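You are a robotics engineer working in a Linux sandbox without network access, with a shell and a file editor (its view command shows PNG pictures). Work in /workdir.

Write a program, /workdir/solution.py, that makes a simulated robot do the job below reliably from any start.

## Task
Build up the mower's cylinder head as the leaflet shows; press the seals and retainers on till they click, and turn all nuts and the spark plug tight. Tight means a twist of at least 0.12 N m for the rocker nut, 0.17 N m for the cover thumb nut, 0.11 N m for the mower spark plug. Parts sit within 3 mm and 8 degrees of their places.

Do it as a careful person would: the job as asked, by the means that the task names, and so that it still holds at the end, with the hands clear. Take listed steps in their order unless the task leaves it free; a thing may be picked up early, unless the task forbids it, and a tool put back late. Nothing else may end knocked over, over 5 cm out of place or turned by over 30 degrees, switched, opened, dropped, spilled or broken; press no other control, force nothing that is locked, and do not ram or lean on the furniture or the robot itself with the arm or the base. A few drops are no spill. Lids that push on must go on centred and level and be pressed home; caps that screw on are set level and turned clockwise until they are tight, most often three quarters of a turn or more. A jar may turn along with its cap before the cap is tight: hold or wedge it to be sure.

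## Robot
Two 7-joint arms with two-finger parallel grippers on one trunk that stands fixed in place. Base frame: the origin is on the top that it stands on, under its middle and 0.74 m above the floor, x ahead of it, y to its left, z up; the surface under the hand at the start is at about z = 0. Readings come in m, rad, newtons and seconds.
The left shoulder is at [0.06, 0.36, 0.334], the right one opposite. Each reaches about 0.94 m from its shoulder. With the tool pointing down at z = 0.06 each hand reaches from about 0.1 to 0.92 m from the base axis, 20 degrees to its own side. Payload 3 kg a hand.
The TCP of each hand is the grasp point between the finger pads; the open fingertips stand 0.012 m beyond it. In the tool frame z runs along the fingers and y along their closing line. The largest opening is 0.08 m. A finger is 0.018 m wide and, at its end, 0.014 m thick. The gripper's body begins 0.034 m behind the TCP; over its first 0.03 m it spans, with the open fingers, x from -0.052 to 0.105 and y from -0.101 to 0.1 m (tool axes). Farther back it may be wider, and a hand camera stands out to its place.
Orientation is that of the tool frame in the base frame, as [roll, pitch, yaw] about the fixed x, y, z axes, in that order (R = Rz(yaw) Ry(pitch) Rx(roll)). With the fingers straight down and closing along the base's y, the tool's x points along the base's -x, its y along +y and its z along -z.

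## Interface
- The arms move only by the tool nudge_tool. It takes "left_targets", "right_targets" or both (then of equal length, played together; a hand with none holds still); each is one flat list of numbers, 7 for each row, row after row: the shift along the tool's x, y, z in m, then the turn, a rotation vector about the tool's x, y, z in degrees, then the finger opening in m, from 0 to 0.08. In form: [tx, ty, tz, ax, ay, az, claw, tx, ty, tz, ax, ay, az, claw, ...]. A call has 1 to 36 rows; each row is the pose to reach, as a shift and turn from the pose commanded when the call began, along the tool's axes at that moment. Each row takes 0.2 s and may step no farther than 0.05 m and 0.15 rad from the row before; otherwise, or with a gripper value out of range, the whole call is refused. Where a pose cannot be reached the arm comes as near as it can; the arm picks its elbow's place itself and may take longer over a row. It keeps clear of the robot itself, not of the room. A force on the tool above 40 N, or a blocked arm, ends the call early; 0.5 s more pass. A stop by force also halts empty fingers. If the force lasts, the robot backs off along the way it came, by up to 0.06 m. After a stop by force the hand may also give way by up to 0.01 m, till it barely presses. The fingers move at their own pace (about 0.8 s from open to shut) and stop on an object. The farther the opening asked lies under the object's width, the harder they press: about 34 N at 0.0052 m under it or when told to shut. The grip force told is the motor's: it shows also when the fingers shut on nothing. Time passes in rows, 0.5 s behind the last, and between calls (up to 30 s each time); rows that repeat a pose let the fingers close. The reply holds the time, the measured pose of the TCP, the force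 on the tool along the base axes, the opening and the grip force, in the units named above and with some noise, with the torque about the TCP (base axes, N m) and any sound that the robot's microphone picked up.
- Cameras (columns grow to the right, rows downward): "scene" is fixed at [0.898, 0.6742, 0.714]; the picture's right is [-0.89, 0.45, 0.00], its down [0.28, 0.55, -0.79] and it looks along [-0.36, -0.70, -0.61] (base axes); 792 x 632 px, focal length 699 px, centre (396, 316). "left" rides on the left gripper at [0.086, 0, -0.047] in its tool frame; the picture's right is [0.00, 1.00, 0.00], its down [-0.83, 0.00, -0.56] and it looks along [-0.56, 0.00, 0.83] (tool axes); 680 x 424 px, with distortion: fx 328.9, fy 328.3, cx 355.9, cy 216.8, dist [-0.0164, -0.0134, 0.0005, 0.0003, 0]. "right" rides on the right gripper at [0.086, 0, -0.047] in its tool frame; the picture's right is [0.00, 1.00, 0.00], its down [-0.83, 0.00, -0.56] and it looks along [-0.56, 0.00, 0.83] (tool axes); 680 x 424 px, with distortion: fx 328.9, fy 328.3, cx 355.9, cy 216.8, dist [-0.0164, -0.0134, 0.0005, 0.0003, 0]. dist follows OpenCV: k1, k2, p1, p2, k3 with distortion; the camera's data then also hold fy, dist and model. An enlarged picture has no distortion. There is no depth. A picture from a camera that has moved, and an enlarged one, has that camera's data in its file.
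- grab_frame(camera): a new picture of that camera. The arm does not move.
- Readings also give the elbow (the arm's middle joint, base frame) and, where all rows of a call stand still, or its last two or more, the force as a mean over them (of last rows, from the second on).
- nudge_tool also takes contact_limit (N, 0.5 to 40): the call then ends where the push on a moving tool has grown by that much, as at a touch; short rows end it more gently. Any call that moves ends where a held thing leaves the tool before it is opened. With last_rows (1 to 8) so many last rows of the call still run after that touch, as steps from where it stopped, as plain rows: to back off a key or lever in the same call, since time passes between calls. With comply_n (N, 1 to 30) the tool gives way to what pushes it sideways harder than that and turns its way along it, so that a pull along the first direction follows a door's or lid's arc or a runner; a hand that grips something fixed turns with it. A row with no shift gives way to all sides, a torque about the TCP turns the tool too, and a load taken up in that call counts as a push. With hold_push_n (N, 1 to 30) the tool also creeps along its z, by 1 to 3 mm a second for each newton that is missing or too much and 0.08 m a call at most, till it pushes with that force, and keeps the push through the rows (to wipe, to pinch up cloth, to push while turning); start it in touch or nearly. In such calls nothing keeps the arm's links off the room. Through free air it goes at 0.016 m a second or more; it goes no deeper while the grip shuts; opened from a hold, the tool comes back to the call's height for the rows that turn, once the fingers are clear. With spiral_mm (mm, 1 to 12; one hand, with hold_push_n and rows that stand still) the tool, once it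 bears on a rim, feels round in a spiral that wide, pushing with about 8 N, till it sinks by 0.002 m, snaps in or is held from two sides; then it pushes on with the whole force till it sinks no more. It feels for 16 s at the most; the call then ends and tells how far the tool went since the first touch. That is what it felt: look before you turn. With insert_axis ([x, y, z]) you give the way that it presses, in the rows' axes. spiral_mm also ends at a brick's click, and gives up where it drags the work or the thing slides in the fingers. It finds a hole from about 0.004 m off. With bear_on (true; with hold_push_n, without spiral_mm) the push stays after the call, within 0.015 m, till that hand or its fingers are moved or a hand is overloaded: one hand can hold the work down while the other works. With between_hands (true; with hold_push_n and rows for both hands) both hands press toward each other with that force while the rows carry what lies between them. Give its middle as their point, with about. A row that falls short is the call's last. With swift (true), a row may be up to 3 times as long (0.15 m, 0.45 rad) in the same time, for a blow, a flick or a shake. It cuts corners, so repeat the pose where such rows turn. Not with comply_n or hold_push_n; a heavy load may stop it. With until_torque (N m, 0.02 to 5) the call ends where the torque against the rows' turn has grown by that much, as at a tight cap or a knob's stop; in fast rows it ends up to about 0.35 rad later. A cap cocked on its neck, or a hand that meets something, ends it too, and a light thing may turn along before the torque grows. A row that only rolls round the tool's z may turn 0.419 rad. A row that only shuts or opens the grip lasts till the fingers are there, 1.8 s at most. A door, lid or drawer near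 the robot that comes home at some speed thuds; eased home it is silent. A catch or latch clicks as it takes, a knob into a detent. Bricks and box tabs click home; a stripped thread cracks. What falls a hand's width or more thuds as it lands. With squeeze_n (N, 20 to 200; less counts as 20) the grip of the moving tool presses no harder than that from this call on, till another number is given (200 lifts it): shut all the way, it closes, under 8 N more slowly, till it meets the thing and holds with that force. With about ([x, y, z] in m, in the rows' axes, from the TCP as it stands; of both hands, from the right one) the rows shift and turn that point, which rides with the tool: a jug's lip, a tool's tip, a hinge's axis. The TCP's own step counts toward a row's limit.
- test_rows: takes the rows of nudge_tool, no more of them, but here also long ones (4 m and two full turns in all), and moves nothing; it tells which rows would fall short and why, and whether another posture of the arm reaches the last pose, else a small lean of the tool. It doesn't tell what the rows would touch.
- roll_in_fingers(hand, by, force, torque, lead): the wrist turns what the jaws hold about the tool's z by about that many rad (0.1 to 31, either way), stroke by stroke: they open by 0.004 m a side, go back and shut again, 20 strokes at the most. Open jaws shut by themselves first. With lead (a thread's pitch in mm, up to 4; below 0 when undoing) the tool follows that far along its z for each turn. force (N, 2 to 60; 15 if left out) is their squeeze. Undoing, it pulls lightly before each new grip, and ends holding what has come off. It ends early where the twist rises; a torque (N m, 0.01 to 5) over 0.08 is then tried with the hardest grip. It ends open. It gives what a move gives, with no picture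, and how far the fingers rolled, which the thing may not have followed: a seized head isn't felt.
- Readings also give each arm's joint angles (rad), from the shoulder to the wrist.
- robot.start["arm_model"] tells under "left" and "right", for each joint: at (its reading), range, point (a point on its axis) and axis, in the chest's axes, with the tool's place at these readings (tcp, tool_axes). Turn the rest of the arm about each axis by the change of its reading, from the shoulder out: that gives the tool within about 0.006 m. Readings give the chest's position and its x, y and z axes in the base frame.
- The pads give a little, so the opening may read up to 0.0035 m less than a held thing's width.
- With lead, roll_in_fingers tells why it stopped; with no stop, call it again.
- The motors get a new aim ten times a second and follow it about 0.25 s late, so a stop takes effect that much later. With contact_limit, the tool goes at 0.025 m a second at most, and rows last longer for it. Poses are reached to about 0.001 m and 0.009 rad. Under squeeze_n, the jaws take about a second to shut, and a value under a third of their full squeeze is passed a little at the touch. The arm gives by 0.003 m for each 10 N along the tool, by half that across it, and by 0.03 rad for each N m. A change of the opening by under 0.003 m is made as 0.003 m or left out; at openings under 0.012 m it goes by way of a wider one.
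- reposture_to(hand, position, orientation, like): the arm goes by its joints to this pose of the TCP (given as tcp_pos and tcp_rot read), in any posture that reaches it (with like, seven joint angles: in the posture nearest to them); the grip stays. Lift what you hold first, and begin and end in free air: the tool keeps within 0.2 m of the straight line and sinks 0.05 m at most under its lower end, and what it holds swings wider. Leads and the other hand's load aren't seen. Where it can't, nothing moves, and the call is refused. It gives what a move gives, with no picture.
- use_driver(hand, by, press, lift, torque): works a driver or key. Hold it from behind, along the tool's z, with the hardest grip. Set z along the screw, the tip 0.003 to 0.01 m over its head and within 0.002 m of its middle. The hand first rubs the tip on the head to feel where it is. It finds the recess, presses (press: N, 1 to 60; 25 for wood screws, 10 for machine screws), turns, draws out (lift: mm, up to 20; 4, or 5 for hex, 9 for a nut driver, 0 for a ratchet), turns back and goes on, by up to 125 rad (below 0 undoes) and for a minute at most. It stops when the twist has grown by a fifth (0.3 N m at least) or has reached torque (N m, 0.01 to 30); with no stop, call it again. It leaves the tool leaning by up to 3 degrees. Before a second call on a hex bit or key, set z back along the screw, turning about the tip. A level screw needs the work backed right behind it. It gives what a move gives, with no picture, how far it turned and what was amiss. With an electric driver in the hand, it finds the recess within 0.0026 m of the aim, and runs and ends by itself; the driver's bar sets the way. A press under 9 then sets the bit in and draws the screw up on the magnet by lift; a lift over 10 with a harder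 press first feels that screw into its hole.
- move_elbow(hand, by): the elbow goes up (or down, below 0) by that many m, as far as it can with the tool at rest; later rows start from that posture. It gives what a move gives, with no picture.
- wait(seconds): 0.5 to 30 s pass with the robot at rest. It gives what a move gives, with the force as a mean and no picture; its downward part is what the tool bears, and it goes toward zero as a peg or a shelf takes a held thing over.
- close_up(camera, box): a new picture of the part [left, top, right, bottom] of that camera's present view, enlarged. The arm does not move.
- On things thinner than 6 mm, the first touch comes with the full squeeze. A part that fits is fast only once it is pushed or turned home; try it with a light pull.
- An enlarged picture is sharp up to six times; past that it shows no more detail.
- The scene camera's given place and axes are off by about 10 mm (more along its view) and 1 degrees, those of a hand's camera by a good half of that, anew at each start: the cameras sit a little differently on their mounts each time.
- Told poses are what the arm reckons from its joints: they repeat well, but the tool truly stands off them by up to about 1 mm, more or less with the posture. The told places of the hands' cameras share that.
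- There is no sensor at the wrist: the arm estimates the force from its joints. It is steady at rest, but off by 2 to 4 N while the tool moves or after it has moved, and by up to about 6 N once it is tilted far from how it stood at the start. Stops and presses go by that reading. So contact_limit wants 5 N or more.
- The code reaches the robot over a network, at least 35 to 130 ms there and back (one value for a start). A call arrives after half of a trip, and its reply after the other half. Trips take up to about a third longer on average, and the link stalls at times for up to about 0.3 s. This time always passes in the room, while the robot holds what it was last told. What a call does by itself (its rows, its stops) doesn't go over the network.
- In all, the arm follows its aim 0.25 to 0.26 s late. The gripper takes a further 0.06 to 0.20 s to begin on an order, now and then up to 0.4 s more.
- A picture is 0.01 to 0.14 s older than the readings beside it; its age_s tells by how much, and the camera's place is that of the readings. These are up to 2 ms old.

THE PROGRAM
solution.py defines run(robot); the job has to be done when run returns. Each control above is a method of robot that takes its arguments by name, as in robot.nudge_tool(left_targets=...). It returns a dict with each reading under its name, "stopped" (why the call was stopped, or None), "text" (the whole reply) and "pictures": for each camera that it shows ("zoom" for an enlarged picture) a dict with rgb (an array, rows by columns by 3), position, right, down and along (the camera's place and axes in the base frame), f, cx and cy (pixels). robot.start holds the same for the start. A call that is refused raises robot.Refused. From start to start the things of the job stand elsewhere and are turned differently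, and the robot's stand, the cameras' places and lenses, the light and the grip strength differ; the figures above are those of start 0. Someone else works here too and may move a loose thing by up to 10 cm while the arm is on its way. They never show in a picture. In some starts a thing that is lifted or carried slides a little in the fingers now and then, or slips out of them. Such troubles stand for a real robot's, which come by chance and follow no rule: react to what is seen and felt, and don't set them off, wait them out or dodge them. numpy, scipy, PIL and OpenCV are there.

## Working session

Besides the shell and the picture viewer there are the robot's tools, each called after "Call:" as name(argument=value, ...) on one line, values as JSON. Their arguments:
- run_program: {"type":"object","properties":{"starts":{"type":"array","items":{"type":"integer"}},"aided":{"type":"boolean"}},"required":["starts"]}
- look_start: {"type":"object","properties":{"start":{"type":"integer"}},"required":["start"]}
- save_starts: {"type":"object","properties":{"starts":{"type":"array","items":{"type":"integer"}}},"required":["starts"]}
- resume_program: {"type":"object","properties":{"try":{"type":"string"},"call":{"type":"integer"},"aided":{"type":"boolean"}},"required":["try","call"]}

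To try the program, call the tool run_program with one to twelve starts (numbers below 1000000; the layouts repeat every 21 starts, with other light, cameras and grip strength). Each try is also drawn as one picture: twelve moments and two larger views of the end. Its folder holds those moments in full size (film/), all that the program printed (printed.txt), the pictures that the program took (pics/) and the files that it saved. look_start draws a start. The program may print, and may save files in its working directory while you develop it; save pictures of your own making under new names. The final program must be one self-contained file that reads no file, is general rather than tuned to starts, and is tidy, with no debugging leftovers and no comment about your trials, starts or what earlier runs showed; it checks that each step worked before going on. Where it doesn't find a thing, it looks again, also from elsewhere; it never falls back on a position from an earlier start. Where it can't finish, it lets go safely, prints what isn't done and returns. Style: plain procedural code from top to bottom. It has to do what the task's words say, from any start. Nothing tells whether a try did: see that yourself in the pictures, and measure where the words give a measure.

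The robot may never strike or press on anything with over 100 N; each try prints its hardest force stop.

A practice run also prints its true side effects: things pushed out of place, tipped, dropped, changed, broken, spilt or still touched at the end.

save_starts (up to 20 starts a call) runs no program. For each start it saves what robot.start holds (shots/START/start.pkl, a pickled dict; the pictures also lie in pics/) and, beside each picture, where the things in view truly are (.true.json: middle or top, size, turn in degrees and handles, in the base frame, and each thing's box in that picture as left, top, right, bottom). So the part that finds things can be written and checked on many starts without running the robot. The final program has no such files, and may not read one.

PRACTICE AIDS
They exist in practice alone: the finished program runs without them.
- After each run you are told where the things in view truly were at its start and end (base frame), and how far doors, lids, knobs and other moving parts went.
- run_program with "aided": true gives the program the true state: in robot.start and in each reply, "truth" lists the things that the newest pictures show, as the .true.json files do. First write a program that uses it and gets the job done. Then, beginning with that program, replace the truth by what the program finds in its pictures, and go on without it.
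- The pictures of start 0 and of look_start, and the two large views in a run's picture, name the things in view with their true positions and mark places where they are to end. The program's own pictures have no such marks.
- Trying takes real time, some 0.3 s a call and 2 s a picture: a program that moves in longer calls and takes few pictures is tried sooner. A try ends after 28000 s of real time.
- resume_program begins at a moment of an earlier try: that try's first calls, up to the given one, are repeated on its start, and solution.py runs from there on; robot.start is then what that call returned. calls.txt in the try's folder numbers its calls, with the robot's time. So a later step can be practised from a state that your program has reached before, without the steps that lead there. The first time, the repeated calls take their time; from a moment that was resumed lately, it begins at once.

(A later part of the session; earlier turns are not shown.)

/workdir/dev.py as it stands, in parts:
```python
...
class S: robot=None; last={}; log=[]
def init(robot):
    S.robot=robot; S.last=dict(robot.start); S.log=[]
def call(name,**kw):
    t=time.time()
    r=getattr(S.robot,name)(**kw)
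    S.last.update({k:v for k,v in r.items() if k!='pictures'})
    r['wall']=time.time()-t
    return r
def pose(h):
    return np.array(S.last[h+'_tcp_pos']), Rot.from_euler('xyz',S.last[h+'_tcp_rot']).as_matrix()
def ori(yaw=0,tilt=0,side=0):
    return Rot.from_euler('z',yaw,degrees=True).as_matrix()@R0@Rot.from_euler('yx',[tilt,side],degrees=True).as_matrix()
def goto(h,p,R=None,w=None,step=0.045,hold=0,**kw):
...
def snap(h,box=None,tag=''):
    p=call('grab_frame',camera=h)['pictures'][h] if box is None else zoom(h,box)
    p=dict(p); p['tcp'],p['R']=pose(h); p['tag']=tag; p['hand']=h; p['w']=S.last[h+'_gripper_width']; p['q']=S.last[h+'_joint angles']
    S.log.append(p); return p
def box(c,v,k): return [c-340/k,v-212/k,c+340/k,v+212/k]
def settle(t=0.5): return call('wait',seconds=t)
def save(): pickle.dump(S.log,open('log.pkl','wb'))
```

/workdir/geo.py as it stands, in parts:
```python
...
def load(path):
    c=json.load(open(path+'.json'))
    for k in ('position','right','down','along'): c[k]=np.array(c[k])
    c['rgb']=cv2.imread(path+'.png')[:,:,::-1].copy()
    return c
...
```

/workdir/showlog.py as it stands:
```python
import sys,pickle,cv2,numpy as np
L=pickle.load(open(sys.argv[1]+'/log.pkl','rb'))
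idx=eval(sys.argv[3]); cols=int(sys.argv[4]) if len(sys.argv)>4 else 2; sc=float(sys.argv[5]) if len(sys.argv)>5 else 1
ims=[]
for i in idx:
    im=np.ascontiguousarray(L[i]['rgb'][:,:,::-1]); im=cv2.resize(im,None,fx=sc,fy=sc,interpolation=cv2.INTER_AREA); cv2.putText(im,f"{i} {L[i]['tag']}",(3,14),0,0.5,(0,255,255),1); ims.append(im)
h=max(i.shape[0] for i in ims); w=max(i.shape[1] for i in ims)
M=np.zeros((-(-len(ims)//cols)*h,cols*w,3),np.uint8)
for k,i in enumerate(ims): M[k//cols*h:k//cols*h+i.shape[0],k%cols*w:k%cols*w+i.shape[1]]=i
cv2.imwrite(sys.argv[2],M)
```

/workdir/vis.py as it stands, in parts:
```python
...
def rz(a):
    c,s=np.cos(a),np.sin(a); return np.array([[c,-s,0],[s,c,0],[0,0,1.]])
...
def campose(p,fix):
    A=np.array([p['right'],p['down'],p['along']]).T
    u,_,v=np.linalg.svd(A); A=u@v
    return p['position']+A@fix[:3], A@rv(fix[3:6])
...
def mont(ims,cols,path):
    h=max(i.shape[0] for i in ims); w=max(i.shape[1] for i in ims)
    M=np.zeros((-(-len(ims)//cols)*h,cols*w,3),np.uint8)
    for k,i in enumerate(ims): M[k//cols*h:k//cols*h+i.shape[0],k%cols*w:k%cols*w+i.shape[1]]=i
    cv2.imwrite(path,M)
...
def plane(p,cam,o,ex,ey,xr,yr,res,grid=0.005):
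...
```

View /workdir/pics/a.png

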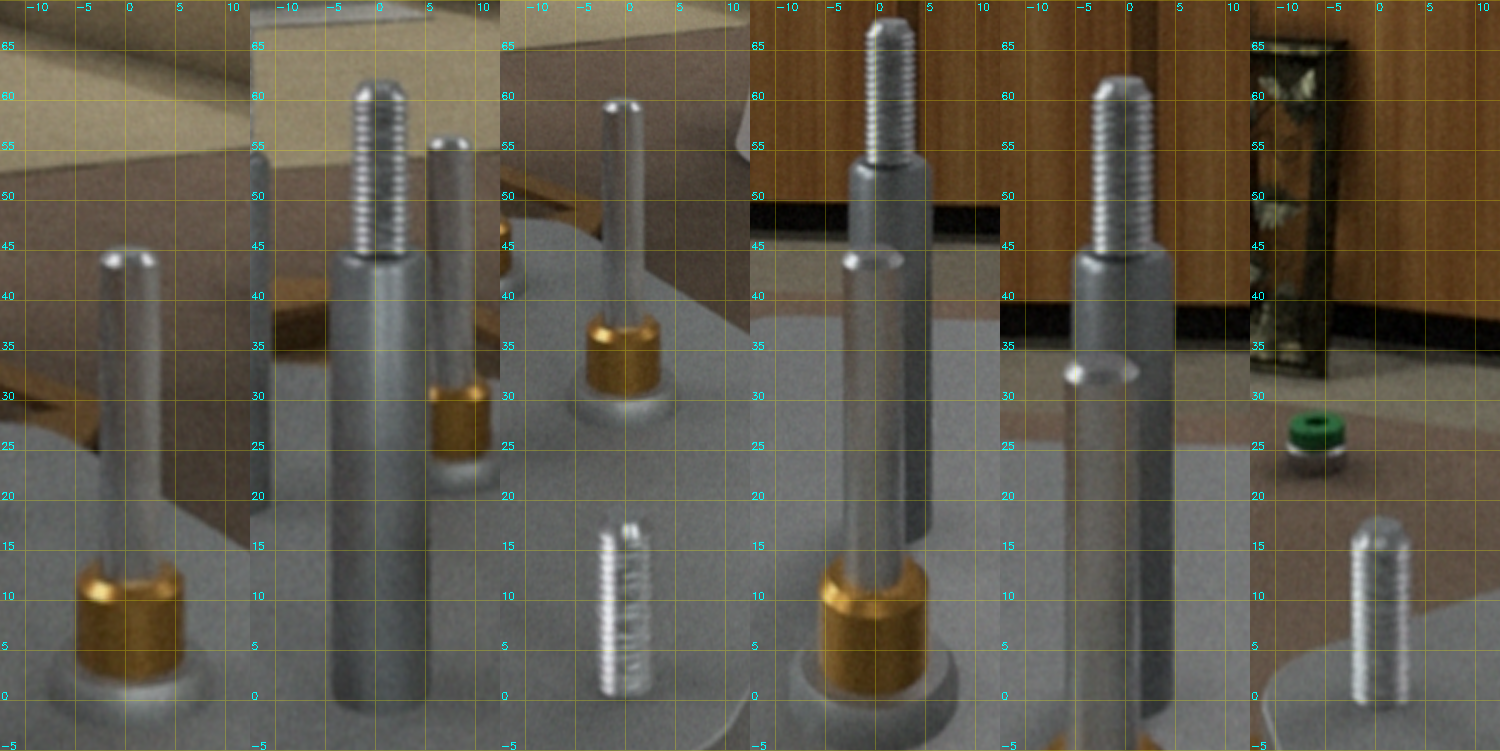

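View /workdir/pics/b.png

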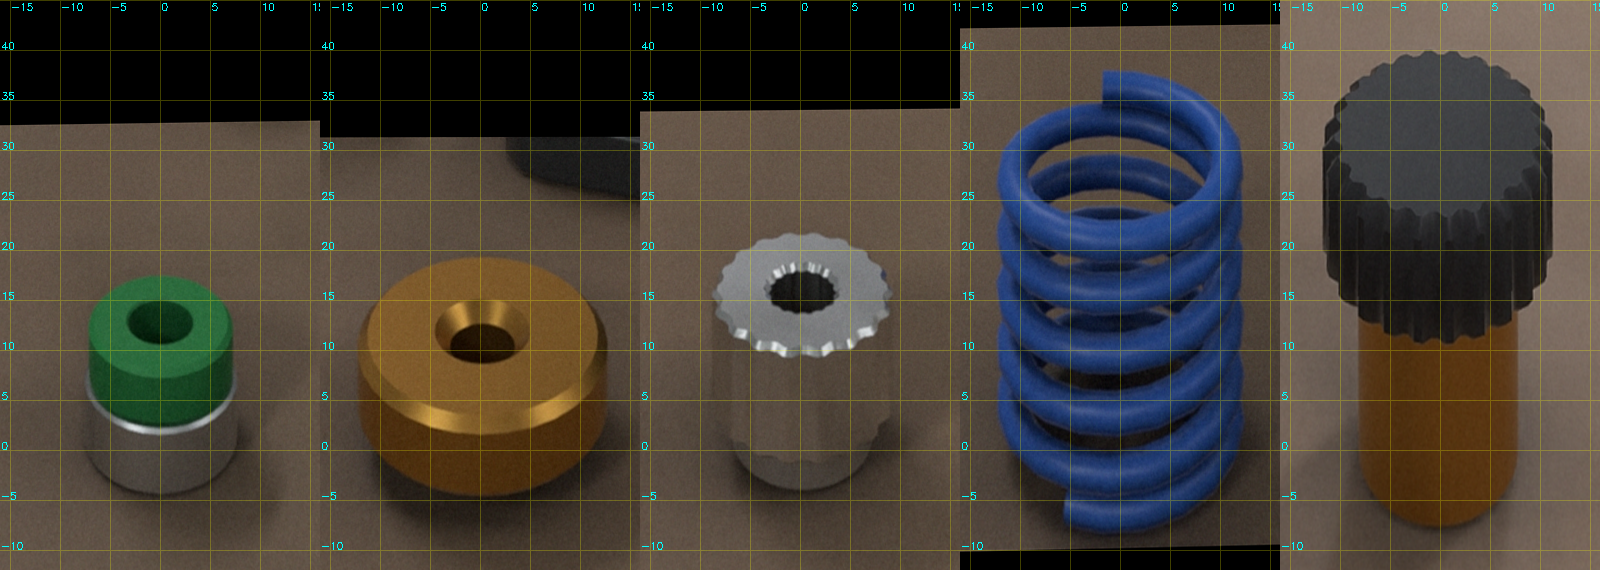

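View /workdir/pics/c.png

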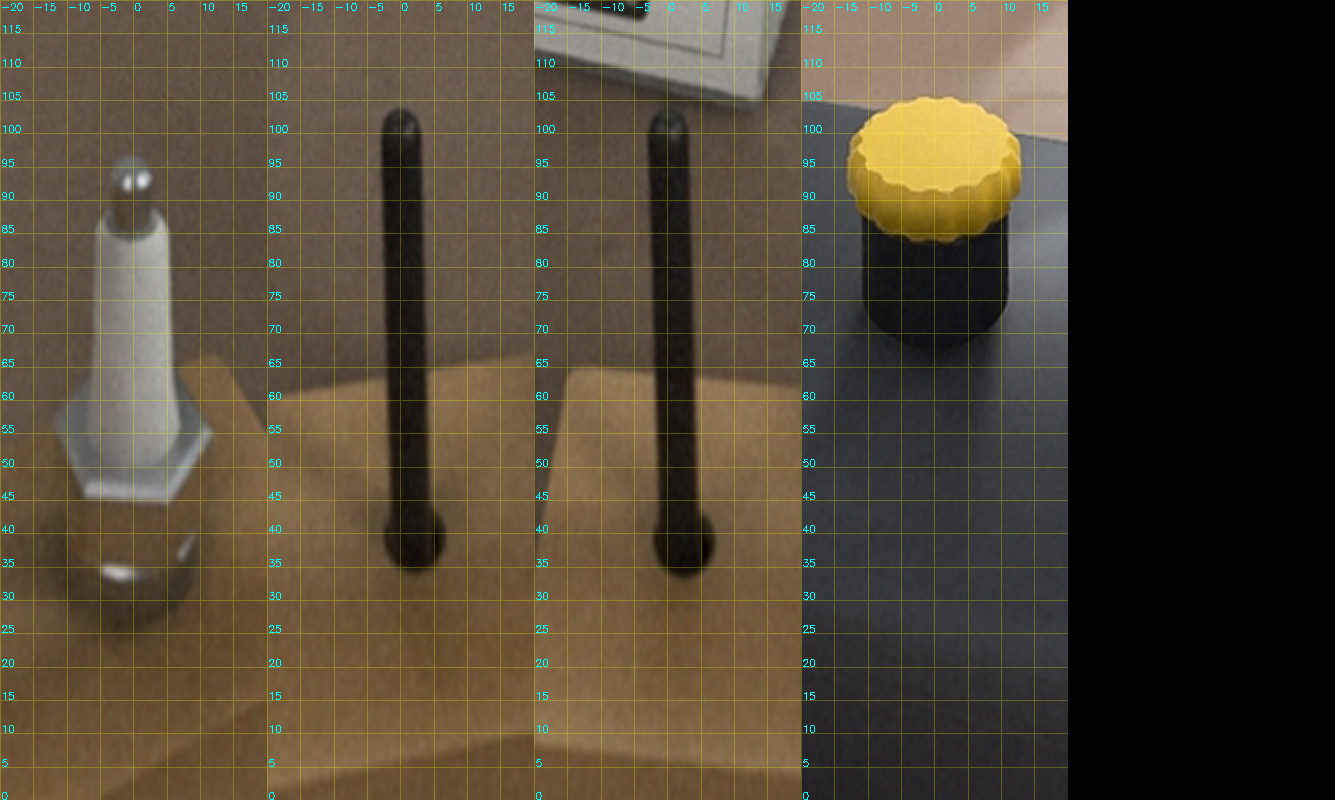

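```bash
cd /workdir; cat > solution.py <<'EOF'
import sys; sys.path.insert(0,'/workdir')
from dev import *
def run(robot):
    init(robot)
    h='left'
    def show(t,r): print(t,r['clock'],(np.array(r[h+'_tcp_pos'])*1000).round(1),r[h+'_tcp_rot'],r[h+'_ft_force'],r[h+'_moment'],r[h+'_gripper_width'],round(r['wall'],1))
    r=goto(h,[0.42,-0.04,0.22],ori(0),0.03); show('go',r); print(list(r.keys()))
    for i in range(14): show('wait',settle())
    for i in range(6): snap(h,box(356,160,6),'rest')
    for i in range(4): show('zero',call('nudge_tool',left_targets=[0,0,0,0,0,0,0.03]))
    for d in (0.0003,0.0003,0.0003,-0.0003,-0.001,0.001,0.003,-0.003):
        show(f'y{d}',call('nudge_tool',left_targets=[0,d,0,0,0,0,0.03]))
    for d in (0.01,-0.01,0.01,-0.01):
        show(f'z{d}',call('nudge_tool',left_targets=[0,0,d,0,0,0,0.03]*3))
    goto(h,[0.55,0.15,0.2],ori(-90),0.03)
    goto('right',[0.55,-0.15,0.3],ori(90,-40),0.08)
    for yaw,w in [(-90,0.03),(0,0.03),(0,0.08),(-180,0.08)]:
        goto(h,[0.55,0.15,0.2],ori(yaw),w,hold=3); settle(); snap('right',None,'hand'); S.log[-1]['other']=pose(h)
        snap('right',box(356,260,2),'hand'); S.log[-1]['other']=pose(h)
    save()
EOF
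```

```text
(no output)
```

Call:
run_program(starts=[0], aided=true)

```text
start 0: the program ran to its end; ended at 55 s after 55 calls; force stops 0; side effects: none; picture: runs/005_start0/film.png
truly, at the start (base frame, m): valve spring middle [0.571, 0.022, 0.015], turned 83.0 degrees; pushrod middle [0.403, 0.285, 0.055], turned 108.0 degrees; rocker arm middle [0.619, 0.23, 0.01], turned 62.0 degrees; valve spring middle [0.453, 0.072, 0.015], turned 70.0 degrees; pushrod middle [0.39, 0.324, 0.055], turned 108.0 degrees; rocker arm middle [0.621, 0.295, 0.01], turned 77.0 degrees; guide plate middle [0.642, -0.02, 0.01], turned 99.0 degrees; cork gasket middle [0.311, -0.337, 0.018], turned 101.0 degrees; rocker cover middle [0.598, -0.407, 0.049], turned 104.0 degrees; stem seal middle [0.66, 0.133, 0.006], turned 95.0 degrees; spring retainer middle [0.377, 0.154, 0.005], turned 66.0 degrees; rocker nut middle [0.365, 0.206, 0.008], turned 77.0 degrees; cover thumb nut middle [0.66, -0.236, 0.016], turned 109.0 degrees; stem seal middle [0.671, 0.066, 0.006], turned 78.0 degrees; spring retainer middle [0.515, 0.083, 0.005], turned 119.0 degrees; rocker nut middle [0.482, 0.183, 0.008], turned 67.0 degrees
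truly, at the end (base frame, m): valve spring middle [0.571, 0.022, 0.015], turned 83.0 degrees; pushrod middle [0.403, 0.285, 0.055], turned 108.0 degrees; rocker arm middle [0.619, 0.23, 0.01], turned 62.0 degrees; valve spring middle [0.453, 0.072, 0.015], turned 70.0 degrees; pushrod middle [0.39, 0.324, 0.055], turned 108.0 degrees; rocker arm middle [0.621, 0.295, 0.01], turned 77.0 degrees; guide plate middle [0.642, -0.02, 0.01], turned 99.0 degrees; cork gasket middle [0.311, -0.337, 0.018], turned 101.0 degrees; rocker cover middle [0.598, -0.407, 0.049], turned 104.0 degrees; stem seal middle [0.66, 0.133, 0.006], turned 95.0 degrees; spring retainer middle [0.377, 0.154, 0.005], turned 66.0 degrees; rocker nut middle [0.365, 0.206, 0.008], turned 77.0 degrees; cover thumb nut middle [0.66, -0.236, 0.016], turned 109.0 degrees; stem seal middle [0.671, 0.066, 0.006], turned 78.0 degrees; spring retainer middle [0.515, 0.083, 0.005], turned 119.0 degrees; rocker nut middle [0.482, 0.183, 0.008], turned 67.0 degrees
-0.5, 0.5] [0.1, 0.05, 0.12] 0.0301 1.1
wait 9.6 [420.  -40.1 220. ] [-3.14, -0.002, -3.14] [-0.6, -0.5, 0.5] [0.09, 0.07, 0.11] 0.0301 1.0
wait 10.7 [420.  -40.1 220. ] [-3.14, -0.002, -3.14] [-0.5, -0.5, 0.5] [0.11, 0.06, 0.12] 0.0301 1.0
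wait 11.7 [420.  -40.1 220. ] [-3.14, -0.002, -3.14] [-0.6, -0.5, 0.6] [0.11, 0.07, 0.11] 0.0301 1.6
wait 12.8 [420.  -40.1 220. ] [-3.14, -0.002, -3.14] [-0.6, -0.5, 0.5] [0.11, 0.06, 0.12] 0.0301 0.9
wait 13.9 [420.  -40.1 220. ] [-3.14, -0.002, -3.14] [-0.6, -0.5, 0.5] [0.11, 0.05, 0.11] 0.0301 1.0
wait 15.0 [420.  -40.1 220. ] [-3.14, -0.002, -3.14] [-0.6, -0.6, 0.6] [0.12, 0.06, 0.12] 0.0301 1.0
wait 16.1 [420.  -40.1 220. ] [-3.14, -0.002, -3.14] [-0.6, -0.5, 0.5] [0.12, 0.07, 0.1] 0.0301 1.0
wait 17.1 [420.  -40.1 220. ] [-3.14, -0.002, -3.14] [-0.5, -0.4, 0.5] [0.1, 0.07, 0.12] 0.0301 1.6
zero 18.4 [420.  -40.1 220. ] [-3.14, -0.002, -3.14] [-0.6, -0.5, 0.6] [0.12, 0.07, 0.13] 0.0301 0.8
zero 19.2 [420.  -40.1 220. ] [-3.14, -0.002, -3.14] [-0.7, -0.6, 0.4] [0.1, 0.04, 0.11] 0.0301 0.7
zero 20.0 [420.  -40.1 220. ] [-3.14, -0.002, -3.14] [-0.6, -0.4, 0.5] [0.11, 0.04, 0.12] 0.0301 0.8
zero 20.8 [420.  -40.1 220. ] [-3.14, -0.002, -3.14] [-0.6, -0.5, 0.5] [0.09, 0.06, 0.11] 0.0301 0.9
y0.0003 21.6 [420.  -40.1 220. ] [-3.14, -0.002, -3.14] [-0.5, -0.5, 0.5] [0.1, 0.06, 0.14] 0.0301 0.8
y0.0003 22.3 [420.2 -39.3 219.9] [-3.14, -0.002, -3.14] [-0.4, -0.5, 0.4] [0.08, -0.01, 0.19] 0.0301 1.4
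y0.0003 23.1 [420.1 -39.4 219.9] [-3.14, -0.002, -3.14] [-0.4, -0.6, 0.3] [0.09, 0.01, 0.19] 0.0301 0.7
y-0.0003 23.9 [420.1 -39.4 219.9] [-3.14, -0.002, -3.14] [-0.5, -0.6, 0.4] [0.08, -0.02, 0.18] 0.0301 0.8
y-0.001 24.6 [419.9 -40.1 219.9] [-3.14, -0.002, -3.14] [-0.6, -0.2, 0.0] [0.1, -0.04, 0.28] 0.0301 0.8
y0.001 25.4 [420.2 -39.3 219.7] [-3.14, -0.002, -3.14] [-1.0, -0.7, -0.5] [0.19, -0.05, 0.13] 0.0301 0.8
y0.003 26.2 [419.7 -36.6 219.7] [-3.14, -0.002, -3.14] [-1.9, -0.2, -1.1] [0.19, -0.34, 0.05] 0.0301 0.7
y-0.003 27.0 [419.9 -39.6 219.9] [-3.141, -0.002, -3.14] [-1.6, 1.2, -1.4] [-0.01, -0.1, 0.07] 0.0301 0.7
z0.01 28.2 [419.9 -39.4 210. ] [-3.14, -0.002, -3.14] [-1.5, 0.2, 0.3] [0.15, -0.12, 0.14] 0.0301 1.8
z-0.01 29.3 [419.9 -39.6 220. ] [-3.14, -0.002, -3.14] [-1.8, -0.9, -2.7] [0.2, -0.19, 0.07] 0.0301 1.2
z0.01 30.5 [419.8 -39.4 209.5] [-3.14, -0.002, -3.14] [-1.4, -1.0, 0.7] [0.21, -0.23, 0.13] 0.0301 1.3
z-0.01 31.7 [419.7 -39.3 220.3] [-3.14, -0.002, -3.14] [-1.0, -1.8, -1.6] [0.31, -0.14, 0.06] 0.0301 1.1
```

```bash
cd /workdir; head -8 runs/005_start0/printed.txt | cut -c1-700;  python3 showlog.py runs/005_start0 pics/a.png "range(6,14)" 2 0.9
```

```text
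go 2.0 [420.1 -40.4 220.2] [-3.141, 0.0, -3.138] [-0.8, -0.5, 0.6] [0.11, 0.05, 0.1] 0.0301 1.9
['stopped', 'text', 'clock', 'left_tcp_pos', 'left_tcp_rot', 'left_ft_force', 'left_moment', 'left_gripper_width', 'left_grasp_force', 'left_joint angles', 'left_elbow', 'right_tcp_pos', 'right_tcp_rot', 'right_ft_force', 'right_moment', 'right_gripper_width', 'right_grasp_force', 'right_joint angles', 'right_elbow', "left joints allow a turn about the tool's z of", 'chest position', 'chest axes', 'truth', 'pictures', 'wall']
wait 3.0 [420.  -40.1 220. ] [-3.14, -0.002, -3.14] [-0.6, -0.7, 0.6] [0.13, 0.06, 0.13] 0.0301 0.9
wait 4.1 [420.  -40.1 220. ] [-3.14, -0.002, -3.14] [-0.6, -0.6, 0.5] [0.12, 0.06, 0.12] 0.0301 1.0
wait 5.2 [420.  -40.1 220. ] [-3.14, -0.002, -3.14] [-0.5, -0.5, 0.5] [0.11, 0.07, 0.13] 0.0301 0.8
wait 6.3 [420.  -40.1 220. ] [-3.14, -0.002, -3.14] [-0.6, -0.5, 0.6] [0.1, 0.08, 0.1] 0.0301 1.7
wait 7.3 [420.  -40.1 220. ] [-3.14, -0.002, -3.14] [-0.7, -0.4, 0.6] [0.09, 0.06, 0.11] 0.0301 0.9
wait 8.5 [420.  -40.1 220. ] [-3.14, -0.002, -3.14] [-0.6, -0.5, 0.5] [0.1, 0.05, 0.12] 0.0301 1.1
```

View /workdir/pics/a.png

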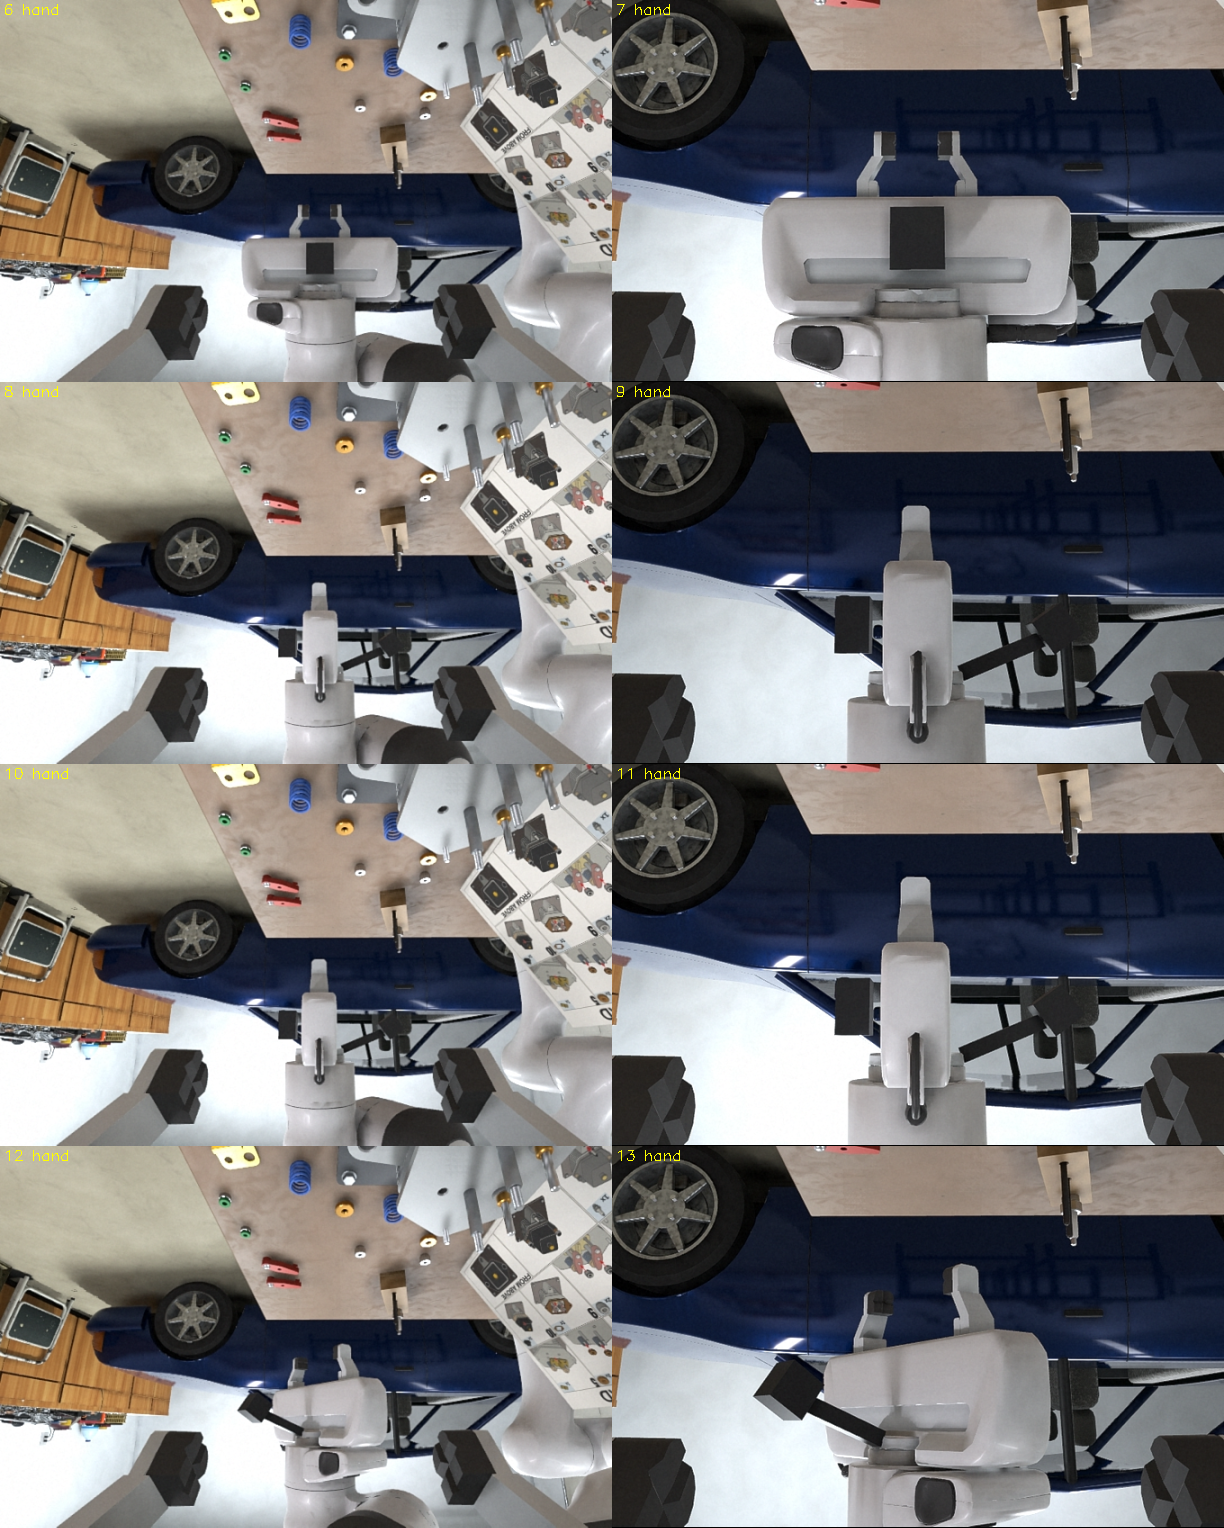

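```bash
cd /workdir; python3 -c "
from vis import *
xl,xr=pickle.load(open('cal.pkl','rb'))
L=pickle.load(open('runs/005_start0/log.pkl','rb'))
ims=[]
for i,ax,xr_ in [(9,0,(-.07,.12)),(7,1,(-.11,.11))]:
    p=L[i];p['off']=-.5;cam=campose(p,xr[:6]);t,R=p['other']
    ims.append(plane(p,cam,t,R[:,ax],-R[:,2],xr_,(-.02,.11),2.5e-4,.01))
mont(ims,2,'pics/a.png')
L=pickle.load(open('runs/004_start0/log.pkl','rb'))
ims=[]
def top(i,fix,o,yaw,w,h,res):
    p=L[i];p['off']=-.5;R=rz(np.radians(yaw));return plane(p,campose(p,fix[:6]),o,R[:,0],R[:,1],(-w,w),(-h,h),res)
ims=[top(29,xl,[.642,-.02,.0035],99,.042,.028,1e-4),top(35,xl,[.619,.23,.016],152,.042,.028,1e-4),top(44,xr,[.311,-.337,.02],101,.1,.07,2.4e-4),top(40,xr,[.598,-.407,.004],104,.1,.07,2.4e-4)]
mont(ims,2,'pics/b.png')
"
```

```text
(no output)
```

View /workdir/pics/a.png

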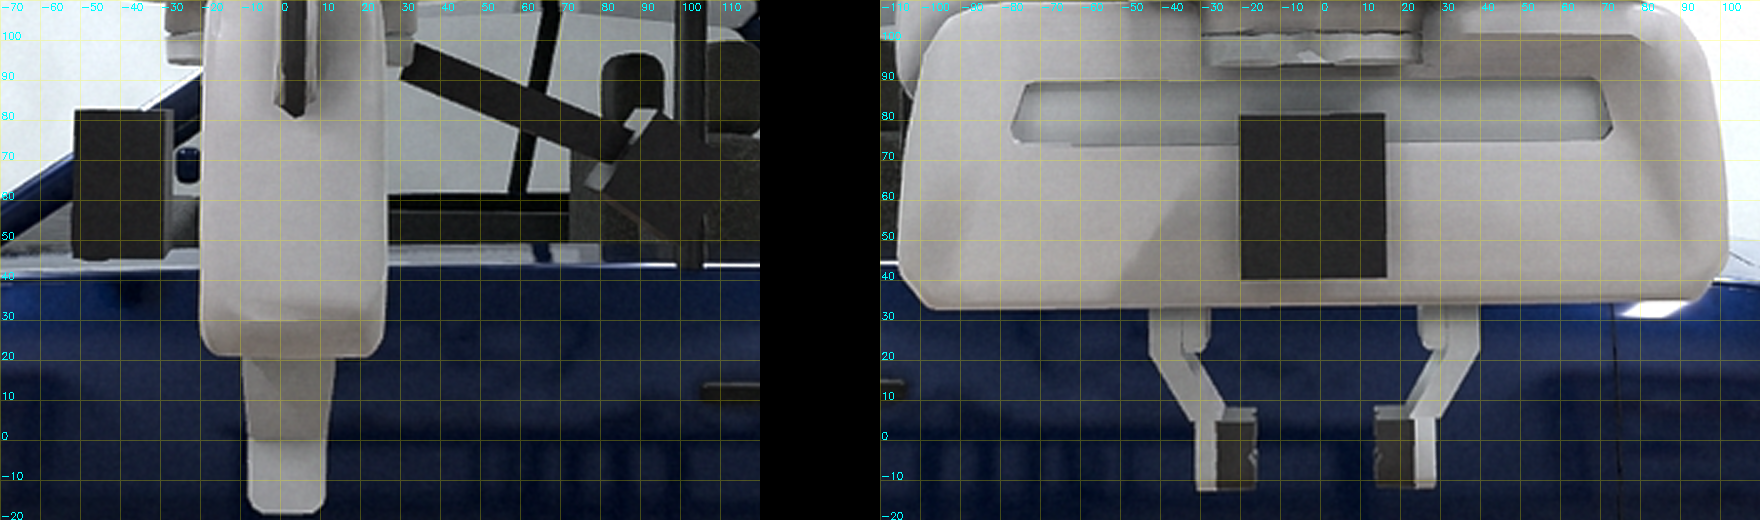

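View /workdir/pics/b.png

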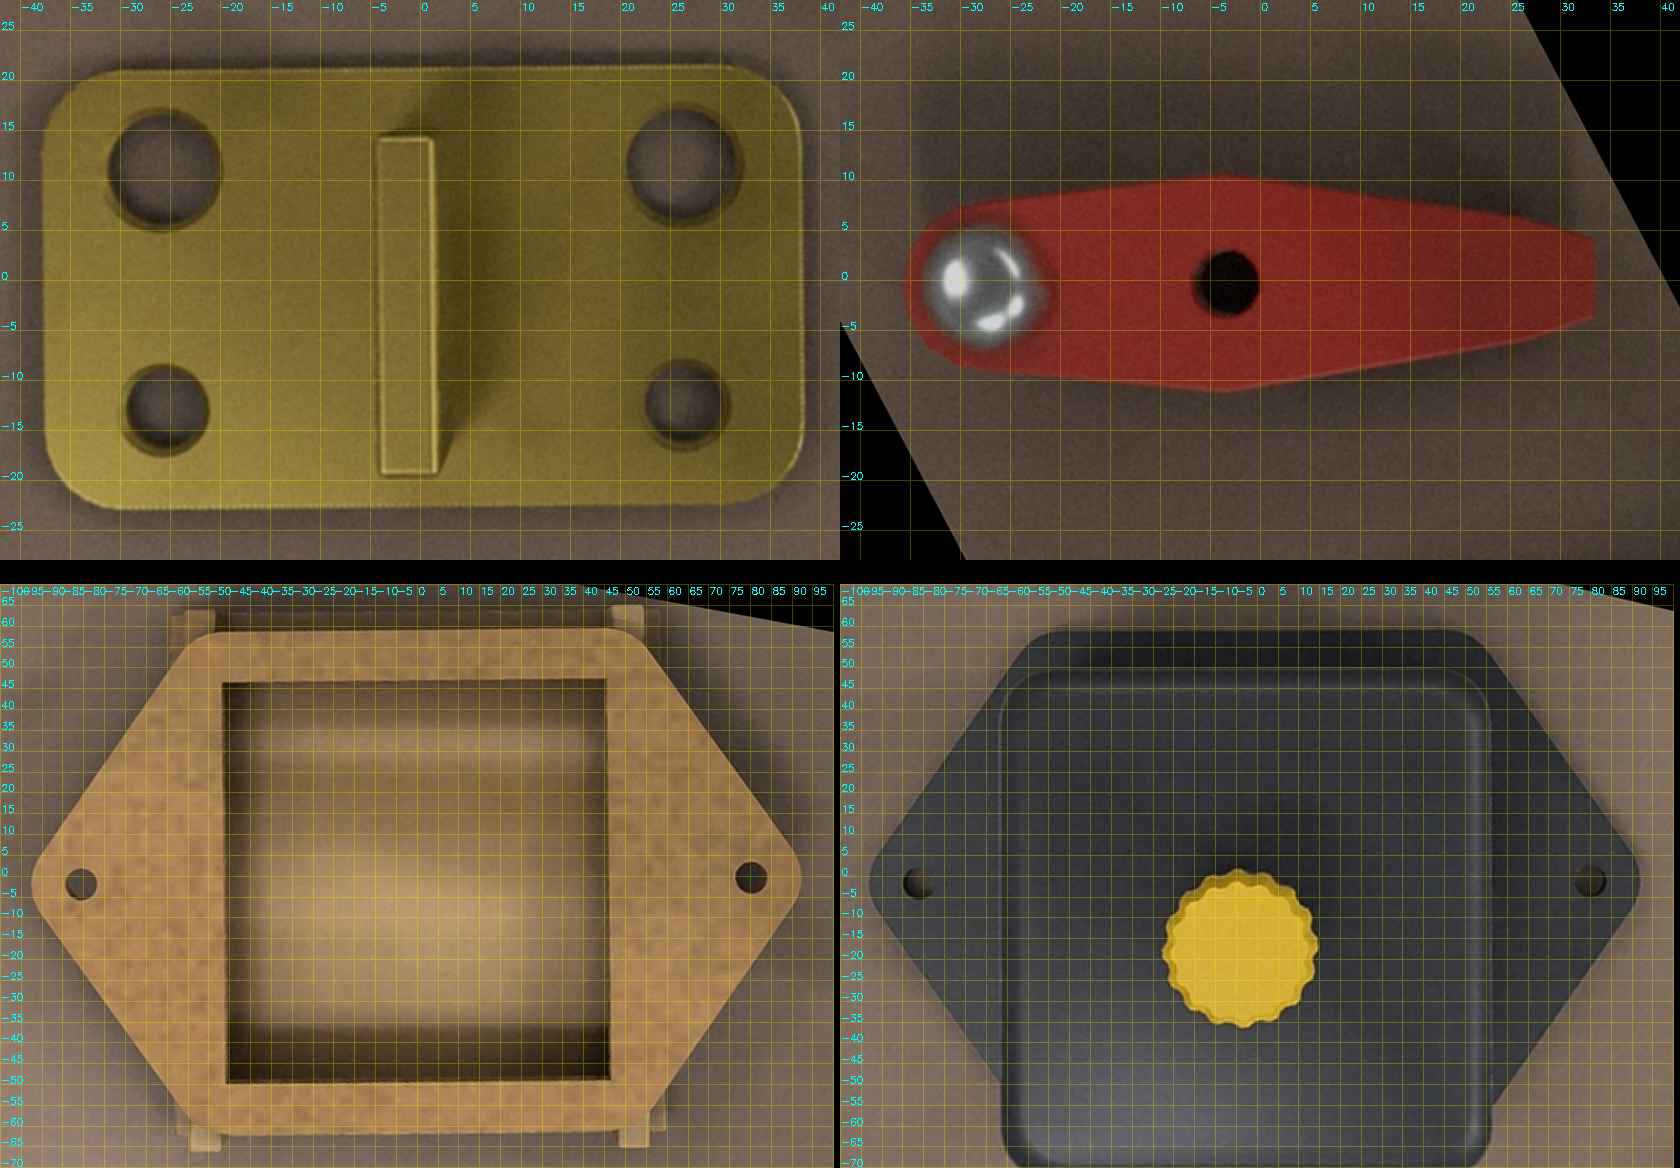

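```bash
cd /workdir; cat >> dev.py <<'EOF'
def rz(a):
    c,s=np.cos(a),np.sin(a); return np.array([[c,-s,0],[s,c,0],[0,0,1.]])
SKIP=('text','truth','pictures','wall','clock','chest position','chest axes','mean force')
def show(t,r,h='left'):
    ex={k:v for k,v in r.items() if k not in SKIP and not k.startswith(('left_','right_')) and 'joints allow' not in k and v is not None}
    print(t,r['clock'],(np.array(r[h+'_tcp_pos'])*1000).round(1),r[h+'_tcp_rot'],'F',r[h+'_ft_force'],'M',r[h+'_moment'],'w',r[h+'_gripper_width'],r[h+'_grasp_force'],ex or '')
    return r
def rel(h,d,w,n=1,hold=0,**kw):
    R=pose(h)[1]; d=R.T@np.array(d,float); rows=[]
    for i in list(range(1,n+1))+[n]*hold: rows+=[float(x) for x in d*i/n]+[0,0,0,w]
    return call('nudge_tool',**{h+'_targets':rows},**kw)
def exact(h,p,R,w,tol=0.0003):
    for i in range(3):
        r=goto(h,p,R,w,hold=2)
        if np.linalg.norm(pose(h)[0]-p)<tol: break
    return r
H0=np.array([.41583,-.06012,.0855]); HY=0.005
def hp(u,v,z): return H0+rz(HY)@np.array([u,v,z])
def truth(names):
    T=call('grab_frame',camera='scene')['truth']
    for t in T:
        if any(n in t['name'] for n in names): print('   truth',t['name'],t['centre'],t['yaw'],t['tilt'],t['foot_top_z'])
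def pick(h,xy,ztip,yaw,wopen,wshut=0.0,tag='',**kw):
    R=ori(yaw); p=np.array([xy[0],xy[1],ztip+0.012])
    goto(h,[*pose(h)[0][:2],0.22],None,None); goto(h,[xy[0],xy[1],0.22],R,wopen); goto(h,p+[0,0,.04],R,wopen); show('down',exact(h,p,R,wopen),h)
    snap(h,box(345,340,2.6),tag+' open')
    show('shut',rel(h,[0,0,0],wshut,hold=4,**kw),h)
    snap(h,box(345,340,2.6),tag+' shut')
    show('lift',rel(h,[0,0,0.2-ztip],wshut,n=6),h)
EOF
cat > solution.py <<'EOF'
import sys; sys.path.insert(0,'/workdir')
from dev import *
def run(robot):
    init(robot)
    h='left'; R=ori(0)
    pick(h,(0.6606+0.001,0.133),0.004,0,0.03,tag='seal')
    goto(h,hp(-.03,.026,.12),R,0)
    show('hover',exact(h,hp(-.03,.026,.044+.004+.012+.004),R,0)); snap(h,None,'hover'); snap(h,box(345,340,2.6),'hover')
    show('desc',rel(h,[0,0,-0.03],0,n=6,contact_limit=6)); snap(h,box(345,340,2.6),'desc')
    show('desc',rel(h,[0,0,-0.02],0,n=6,contact_limit=6)); snap(h,box(345,340,2.6),'desc')
    r=show('push',rel(h,[0,0,0],0,n=10,hold_push_n=20)); snap(h,box(345,340,2.6),'push'); print(r['text'])
    show('open',rel(h,[0,0,0],0.024,hold=3))
    show('up',rel(h,[0,0,0.07],0.024,n=3)); snap(h,box(345,200,2.6),'after')
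    truth(['seal'])
    pick(h,(0.6716,0.066),0.004,0,0.03,tag='seal')
    goto(h,hp(-.03,-.026,.12),R,0)
    show('hover',exact(h,hp(-.03+.001,-.026+.001,.044+.004+.012+.004),R,0)); snap(h,box(345,340,2.6),'hover')
    show('desc',rel(h,[0,0,-0.05],0,n=10,contact_limit=6)); snap(h,box(345,340,2.6),'desc')
    r=show('push',rel(h,[0,0,0],0,n=10,hold_push_n=20,spiral_mm=3)); snap(h,box(345,340,2.6),'push'); print(r['text'])
    show('open',rel(h,[0,0,0],0.024,hold=3))
    show('up',rel(h,[0,0,0.07],0.024,n=3)); snap(h,box(345,200,2.6),'after')
    truth(['seal'])
    save()
EOF
```

```text
(no output)
```

Call:
run_program(starts=[0], aided=true)

```text
start 0: the program ran to its end; ended at 53 s after 46 calls; force stops 0; side effects: none; picture: runs/006_start0/film.png
truly, at the start (base frame, m): valve spring middle [0.571, 0.022, 0.015], turned 83.0 degrees; pushrod middle [0.403, 0.285, 0.055], turned 108.0 degrees; rocker arm middle [0.619, 0.23, 0.01], turned 62.0 degrees; valve spring middle [0.453, 0.072, 0.015], turned 70.0 degrees; pushrod middle [0.39, 0.324, 0.055], turned 108.0 degrees; rocker arm middle [0.621, 0.295, 0.01], turned 77.0 degrees; guide plate middle [0.642, -0.02, 0.01], turned 99.0 degrees; cork gasket middle [0.311, -0.337, 0.018], turned 101.0 degrees; rocker cover middle [0.598, -0.407, 0.049], turned 104.0 degrees; stem seal middle [0.66, 0.133, 0.006], turned 95.0 degrees; spring retainer middle [0.377, 0.154, 0.005], turned 66.0 degrees; rocker nut middle [0.365, 0.206, 0.008], turned 77.0 degrees; cover thumb nut middle [0.66, -0.236, 0.016], turned 109.0 degrees; stem seal middle [0.671, 0.066, 0.006], turned 78.0 degrees; spring retainer middle [0.515, 0.083, 0.005], turned 119.0 degrees; rocker nut middle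 [0.482, 0.183, 0.008], turned 67.0 degrees
truly, at the end (base frame, m): valve spring middle [0.571, 0.022, 0.015], turned 83.0 degrees; pushrod middle [0.403, 0.285, 0.055], turned 108.0 degrees; rocker arm middle [0.619, 0.23, 0.01], turned 62.0 degrees; valve spring middle [0.453, 0.072, 0.015], turned 70.0 degrees; pushrod middle [0.39, 0.324, 0.055], turned 108.0 degrees; rocker arm middle [0.621, 0.295, 0.01], turned 77.0 degrees; guide plate middle [0.642, -0.02, 0.01], turned 99.0 degrees; cork gasket middle [0.311, -0.337, 0.018], turned 101.0 degrees; rocker cover middle [0.598, -0.407, 0.049], turned 104.0 degrees; stem seal middle [0.385, -0.034, 0.098], turned 96.0 degrees; spring retainer middle [0.377, 0.154, 0.005], turned 66.0 degrees; rocker nut middle [0.365, 0.206, 0.008], turned 77.0 degrees; cover thumb nut middle [0.66, -0.236, 0.016], turned 109.0 degrees; stem seal middle [0.385, -0.086, 0.098], turned 74.0 degrees; spring retainer middle [0.515, 0.083, 0.005], turned 119.0 degrees; rocker nut middle [0.482, 0.183, 0.008], turned 67.0 degrees
66.6 211.3] [3.136, 0.004, 3.14] F [-0.8, -1.3, -2.0] M [0.21, -0.07, -0.04] w 0.0136 33.6 
hover 43.3 [387.  -85.3 149.7] [3.138, 0.0, -3.14] F [-1.6, -1.4, -0.8] M [0.23, -0.18, 0.22] w 0.0136 33.7 
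desc 44.9 [386.8 -85.2 137.8] [3.138, 0.0, -3.14] F [-1.5, 0.1, -0.4] M [0.05, -0.23, 0.15] w 0.0136 34.1 {'stopped': "stopped in row 4 (left hand): the force on the tool changed by as much as was asked; the commanded pose now lies on the row's line, as far along as the tool got", 'stopped in row 4 (left hand)': "the force on the tool changed by as much as was asked; the commanded pose now lies on the row's line, as far along as the tool got"}
push 49.5 [386.  -86.4 107.1] [-3.136, 0.001, -3.142] F [-0.7, 0.6, -0.9] M [0.01, -0.14, 0.15] w 0.0136 33.8 {'stopped': 'stopped in row 10 (left hand): it sank and bears again, or is held from two sides; the commanded pose is now the measured one', 'the left tool went since the first touch': [-0.0009, -0.0004, -0.0301], 'stopped in row 10 (left hand)': 'it sank and bears again, or is held from two sides; the commanded pose is now the measured one'}
clock: 49.5
left_tcp_pos: [0.386, -0.0864, 0.1071]
left_tcp_rot: [-3.136, 0.001, -3.142]
left_ft_force: [-0.7, 0.6, -0.9]
left_mean force: [-2.71, 0.66, 6.13]
left_moment: [0.01, -0.14, 0.15]
left_gripper_width: 0.0136
left_grasp_force: 33.8
left_joint angles: [0.703, 0.386, 0.227, 2.215, -0.159, 0.552, 1.051]
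left_elbow: [0.1949, 0.2211, 0.5972]
right_tcp_pos: [0.5674, -0.3844, 0.3668]
right_tcp_rot: [-3.14, 0.001, -3.14]
right_ft_force: [-0.4, 0.5, 1.5]
right_mean force: [-0.48, 1.01, 1.5]
right_moment: [-0.21, -0.04, 0.0]
right_gripper_width: 0.0801
right_grasp_force: 0.0
right_joint angles: [-0.061, -0.145, 0.014, 2.145, 0.0, 1.14, -0.051]
right_elbow: [0.096, -0.361, 0.6591]
left joints allow a turn about the tool's z of: [5.236, -1.745]
the left tool went since the first touch: [-0.0009, -0.0004, -0.0301]
chest position: [0.0, 0.0001, 0.3341]
chest axes: [[1.0, 0.0, 0.0], [0.0, 1.0, 0.0], [0.0, 0.0, 1.0]]
stopped in row 10 (left hand): it sank and bears again, or is held from two sides; the commanded pose is now the measured one
open 51.1 [386.  -86.4 107.1] [-3.136, 0.001, -3.142] F [-0.9, 0.7, -1.8] M [0.0, -0.12, 0.17] w 0.0234 0.1 
up 52.3 [385.8 -85.7 177.2] [-3.136, 0.003, -3.142] F [-3.4, -0.9, -1.9] M [0.19, -0.3, 0.15] w 0.0234 0.1 
   truth stem seal [0.385, -0.034, 0.098] 96.0 0 [0.092, 0.104]
   truth stem seal [0.385, -0.086, 0.098] 74.0 0 [0.092, 0.104]
```

```bash
cd /workdir; cat > pr.sh <<'EOF'
#!/bin/bash
d=$(ls -d runs/* | tail -1); grep -vE '^(left_|right_|chest|clock|left joints|right joints|stopped in)' ${1:-$d}/printed.txt | sed -E "s/, 'stopped in row[^}]*//; s/; the commanded pose[^'\"]*//g; s/the force on the tool changed by as much as was asked/CONTACT/" | cut -c1-330
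EOF
chmod +x pr.sh; ./pr.sh | head -24; python3 showlog.py runs/006_start0 pics/a.png "[0,1,2,3,4,5,6,7,10,11,12,13]" 3 0.8
```

```text
down 7.9 [661.4 132.8  15.8] [-3.14, 0.002, 3.14] F [-1.8, -0.5, -0.6] M [0.18, -0.05, 0.14] w 0.0297 0.0 
shut 9.8 [661.5 132.8  15.8] [-3.14, 0.002, 3.14] F [-1.8, -0.5, -0.7] M [0.17, -0.08, 0.15] w 0.014 34.0 
lift 11.6 [661.2 133.6 212.1] [-3.14, 0.002, 3.14] F [-2.9, 1.2, -0.9] M [0.0, -0.34, 0.18] w 0.014 33.9 
hover 17.6 [385.8 -34.7 149.5] [-3.142, 0.0, 3.142] F [-1.1, 1.5, 0.5] M [-0.1, -0.08, 0.2] w 0.014 34.4 
desc 19.5 [386.2 -34.2 119.5] [-3.142, 0.0, 3.142] F [-1.2, -0.8, 1.9] M [0.2, -0.19, 0.28] w 0.014 33.8 
desc 21.3 [386.1 -34.  107.9] [-3.142, 0.0, -3.14] F [1.1, -1.4, 1.6] M [0.15, -0.21, 0.23] w 0.014 33.9 {'stopped': "stopped in row 6 (left hand): CONTACT's line, as far along as the tool got"}
push 24.0 [386.4 -34.4 107.4] [-3.14, 0.004, 3.141] F [-2.9, 4.7, 20.9] M [0.37, -0.13, 0.25] w 0.014 33.9 
open 26.3 [386.2 -34.3 107.7] [-3.14, 0.002, 3.141] F [-1.2, -0.2, 0.4] M [0.06, -0.08, 0.14] w 0.0238 0.1 
up 27.5 [385.7 -33.6 170.5] [-3.141, -0.002, -3.142] F [-2.5, -1.7, -2.2] M [0.33, -0.39, -0.09] w 0.0238 0.1 
   truth stem seal [0.385, -0.034, 0.098] 96.0 0 [0.092, 0.104]
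   truth stem seal [0.671, 0.066, 0.006] 78.0 0 [0.0, 0.012]
down 34.7 [671.5  66.2  15.9] [3.136, 0.004, 3.14] F [-2.4, -0.1, -0.9] M [0.11, -0.17, 0.04] w 0.0297 0.1 
shut 36.7 [671.5  66.3  15.9] [3.136, 0.004, 3.14] F [-2.5, -0.2, -0.9] M [0.12, -0.19, 0.03] w 0.0136 34.0 
lift 38.6 [671.7  66.6 211.3] [3.136, 0.004, 3.14] F [-0.8, -1.3, -2.0] M [0.21, -0.07, -0.04] w 0.0136 33.6 
hover 43.3 [387.  -85.3 149.7] [3.138, 0.0, -3.14] F [-1.6, -1.4, -0.8] M [0.23, -0.18, 0.22] w 0.0136 33.7 
desc 44.9 [386.8 -85.2 137.8] [3.138, 0.0, -3.14] F [-1.5, 0.1, -0.4] M [0.05, -0.23, 0.15] w 0.0136 34.1 {'stopped': "stopped in row 4 (left hand): CONTACT's line, as far along as the tool got"}
push 49.5 [386.  -86.4 107.1] [-3.136, 0.001, -3.142] F [-0.7, 0.6, -0.9] M [0.01, -0.14, 0.15] w 0.0136 33.8 {'stopped': 'stopped in row 10 (left hand): it sank and bears again, or is held from two sides', 'the left tool went since the first touch': [-0.0009, -0.0004, -0.0301]}
the left tool went since the first touch: [-0.0009, -0.0004, -0.0301]
open 51.1 [386.  -86.4 107.1] [-3.136, 0.001, -3.142] F [-0.9, 0.7, -1.8] M [0.0, -0.12, 0.17] w 0.0234 0.1 
up 52.3 [385.8 -85.7 177.2] [-3.136, 0.003, -3.142] F [-3.4, -0.9, -1.9] M [0.19, -0.3, 0.15] w 0.0234 0.1 
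   truth stem seal [0.385, -0.034, 0.098] 96.0 0 [0.092, 0.104]
   truth stem seal [0.385, -0.086, 0.098] 74.0 0 [0.092, 0.104]
```

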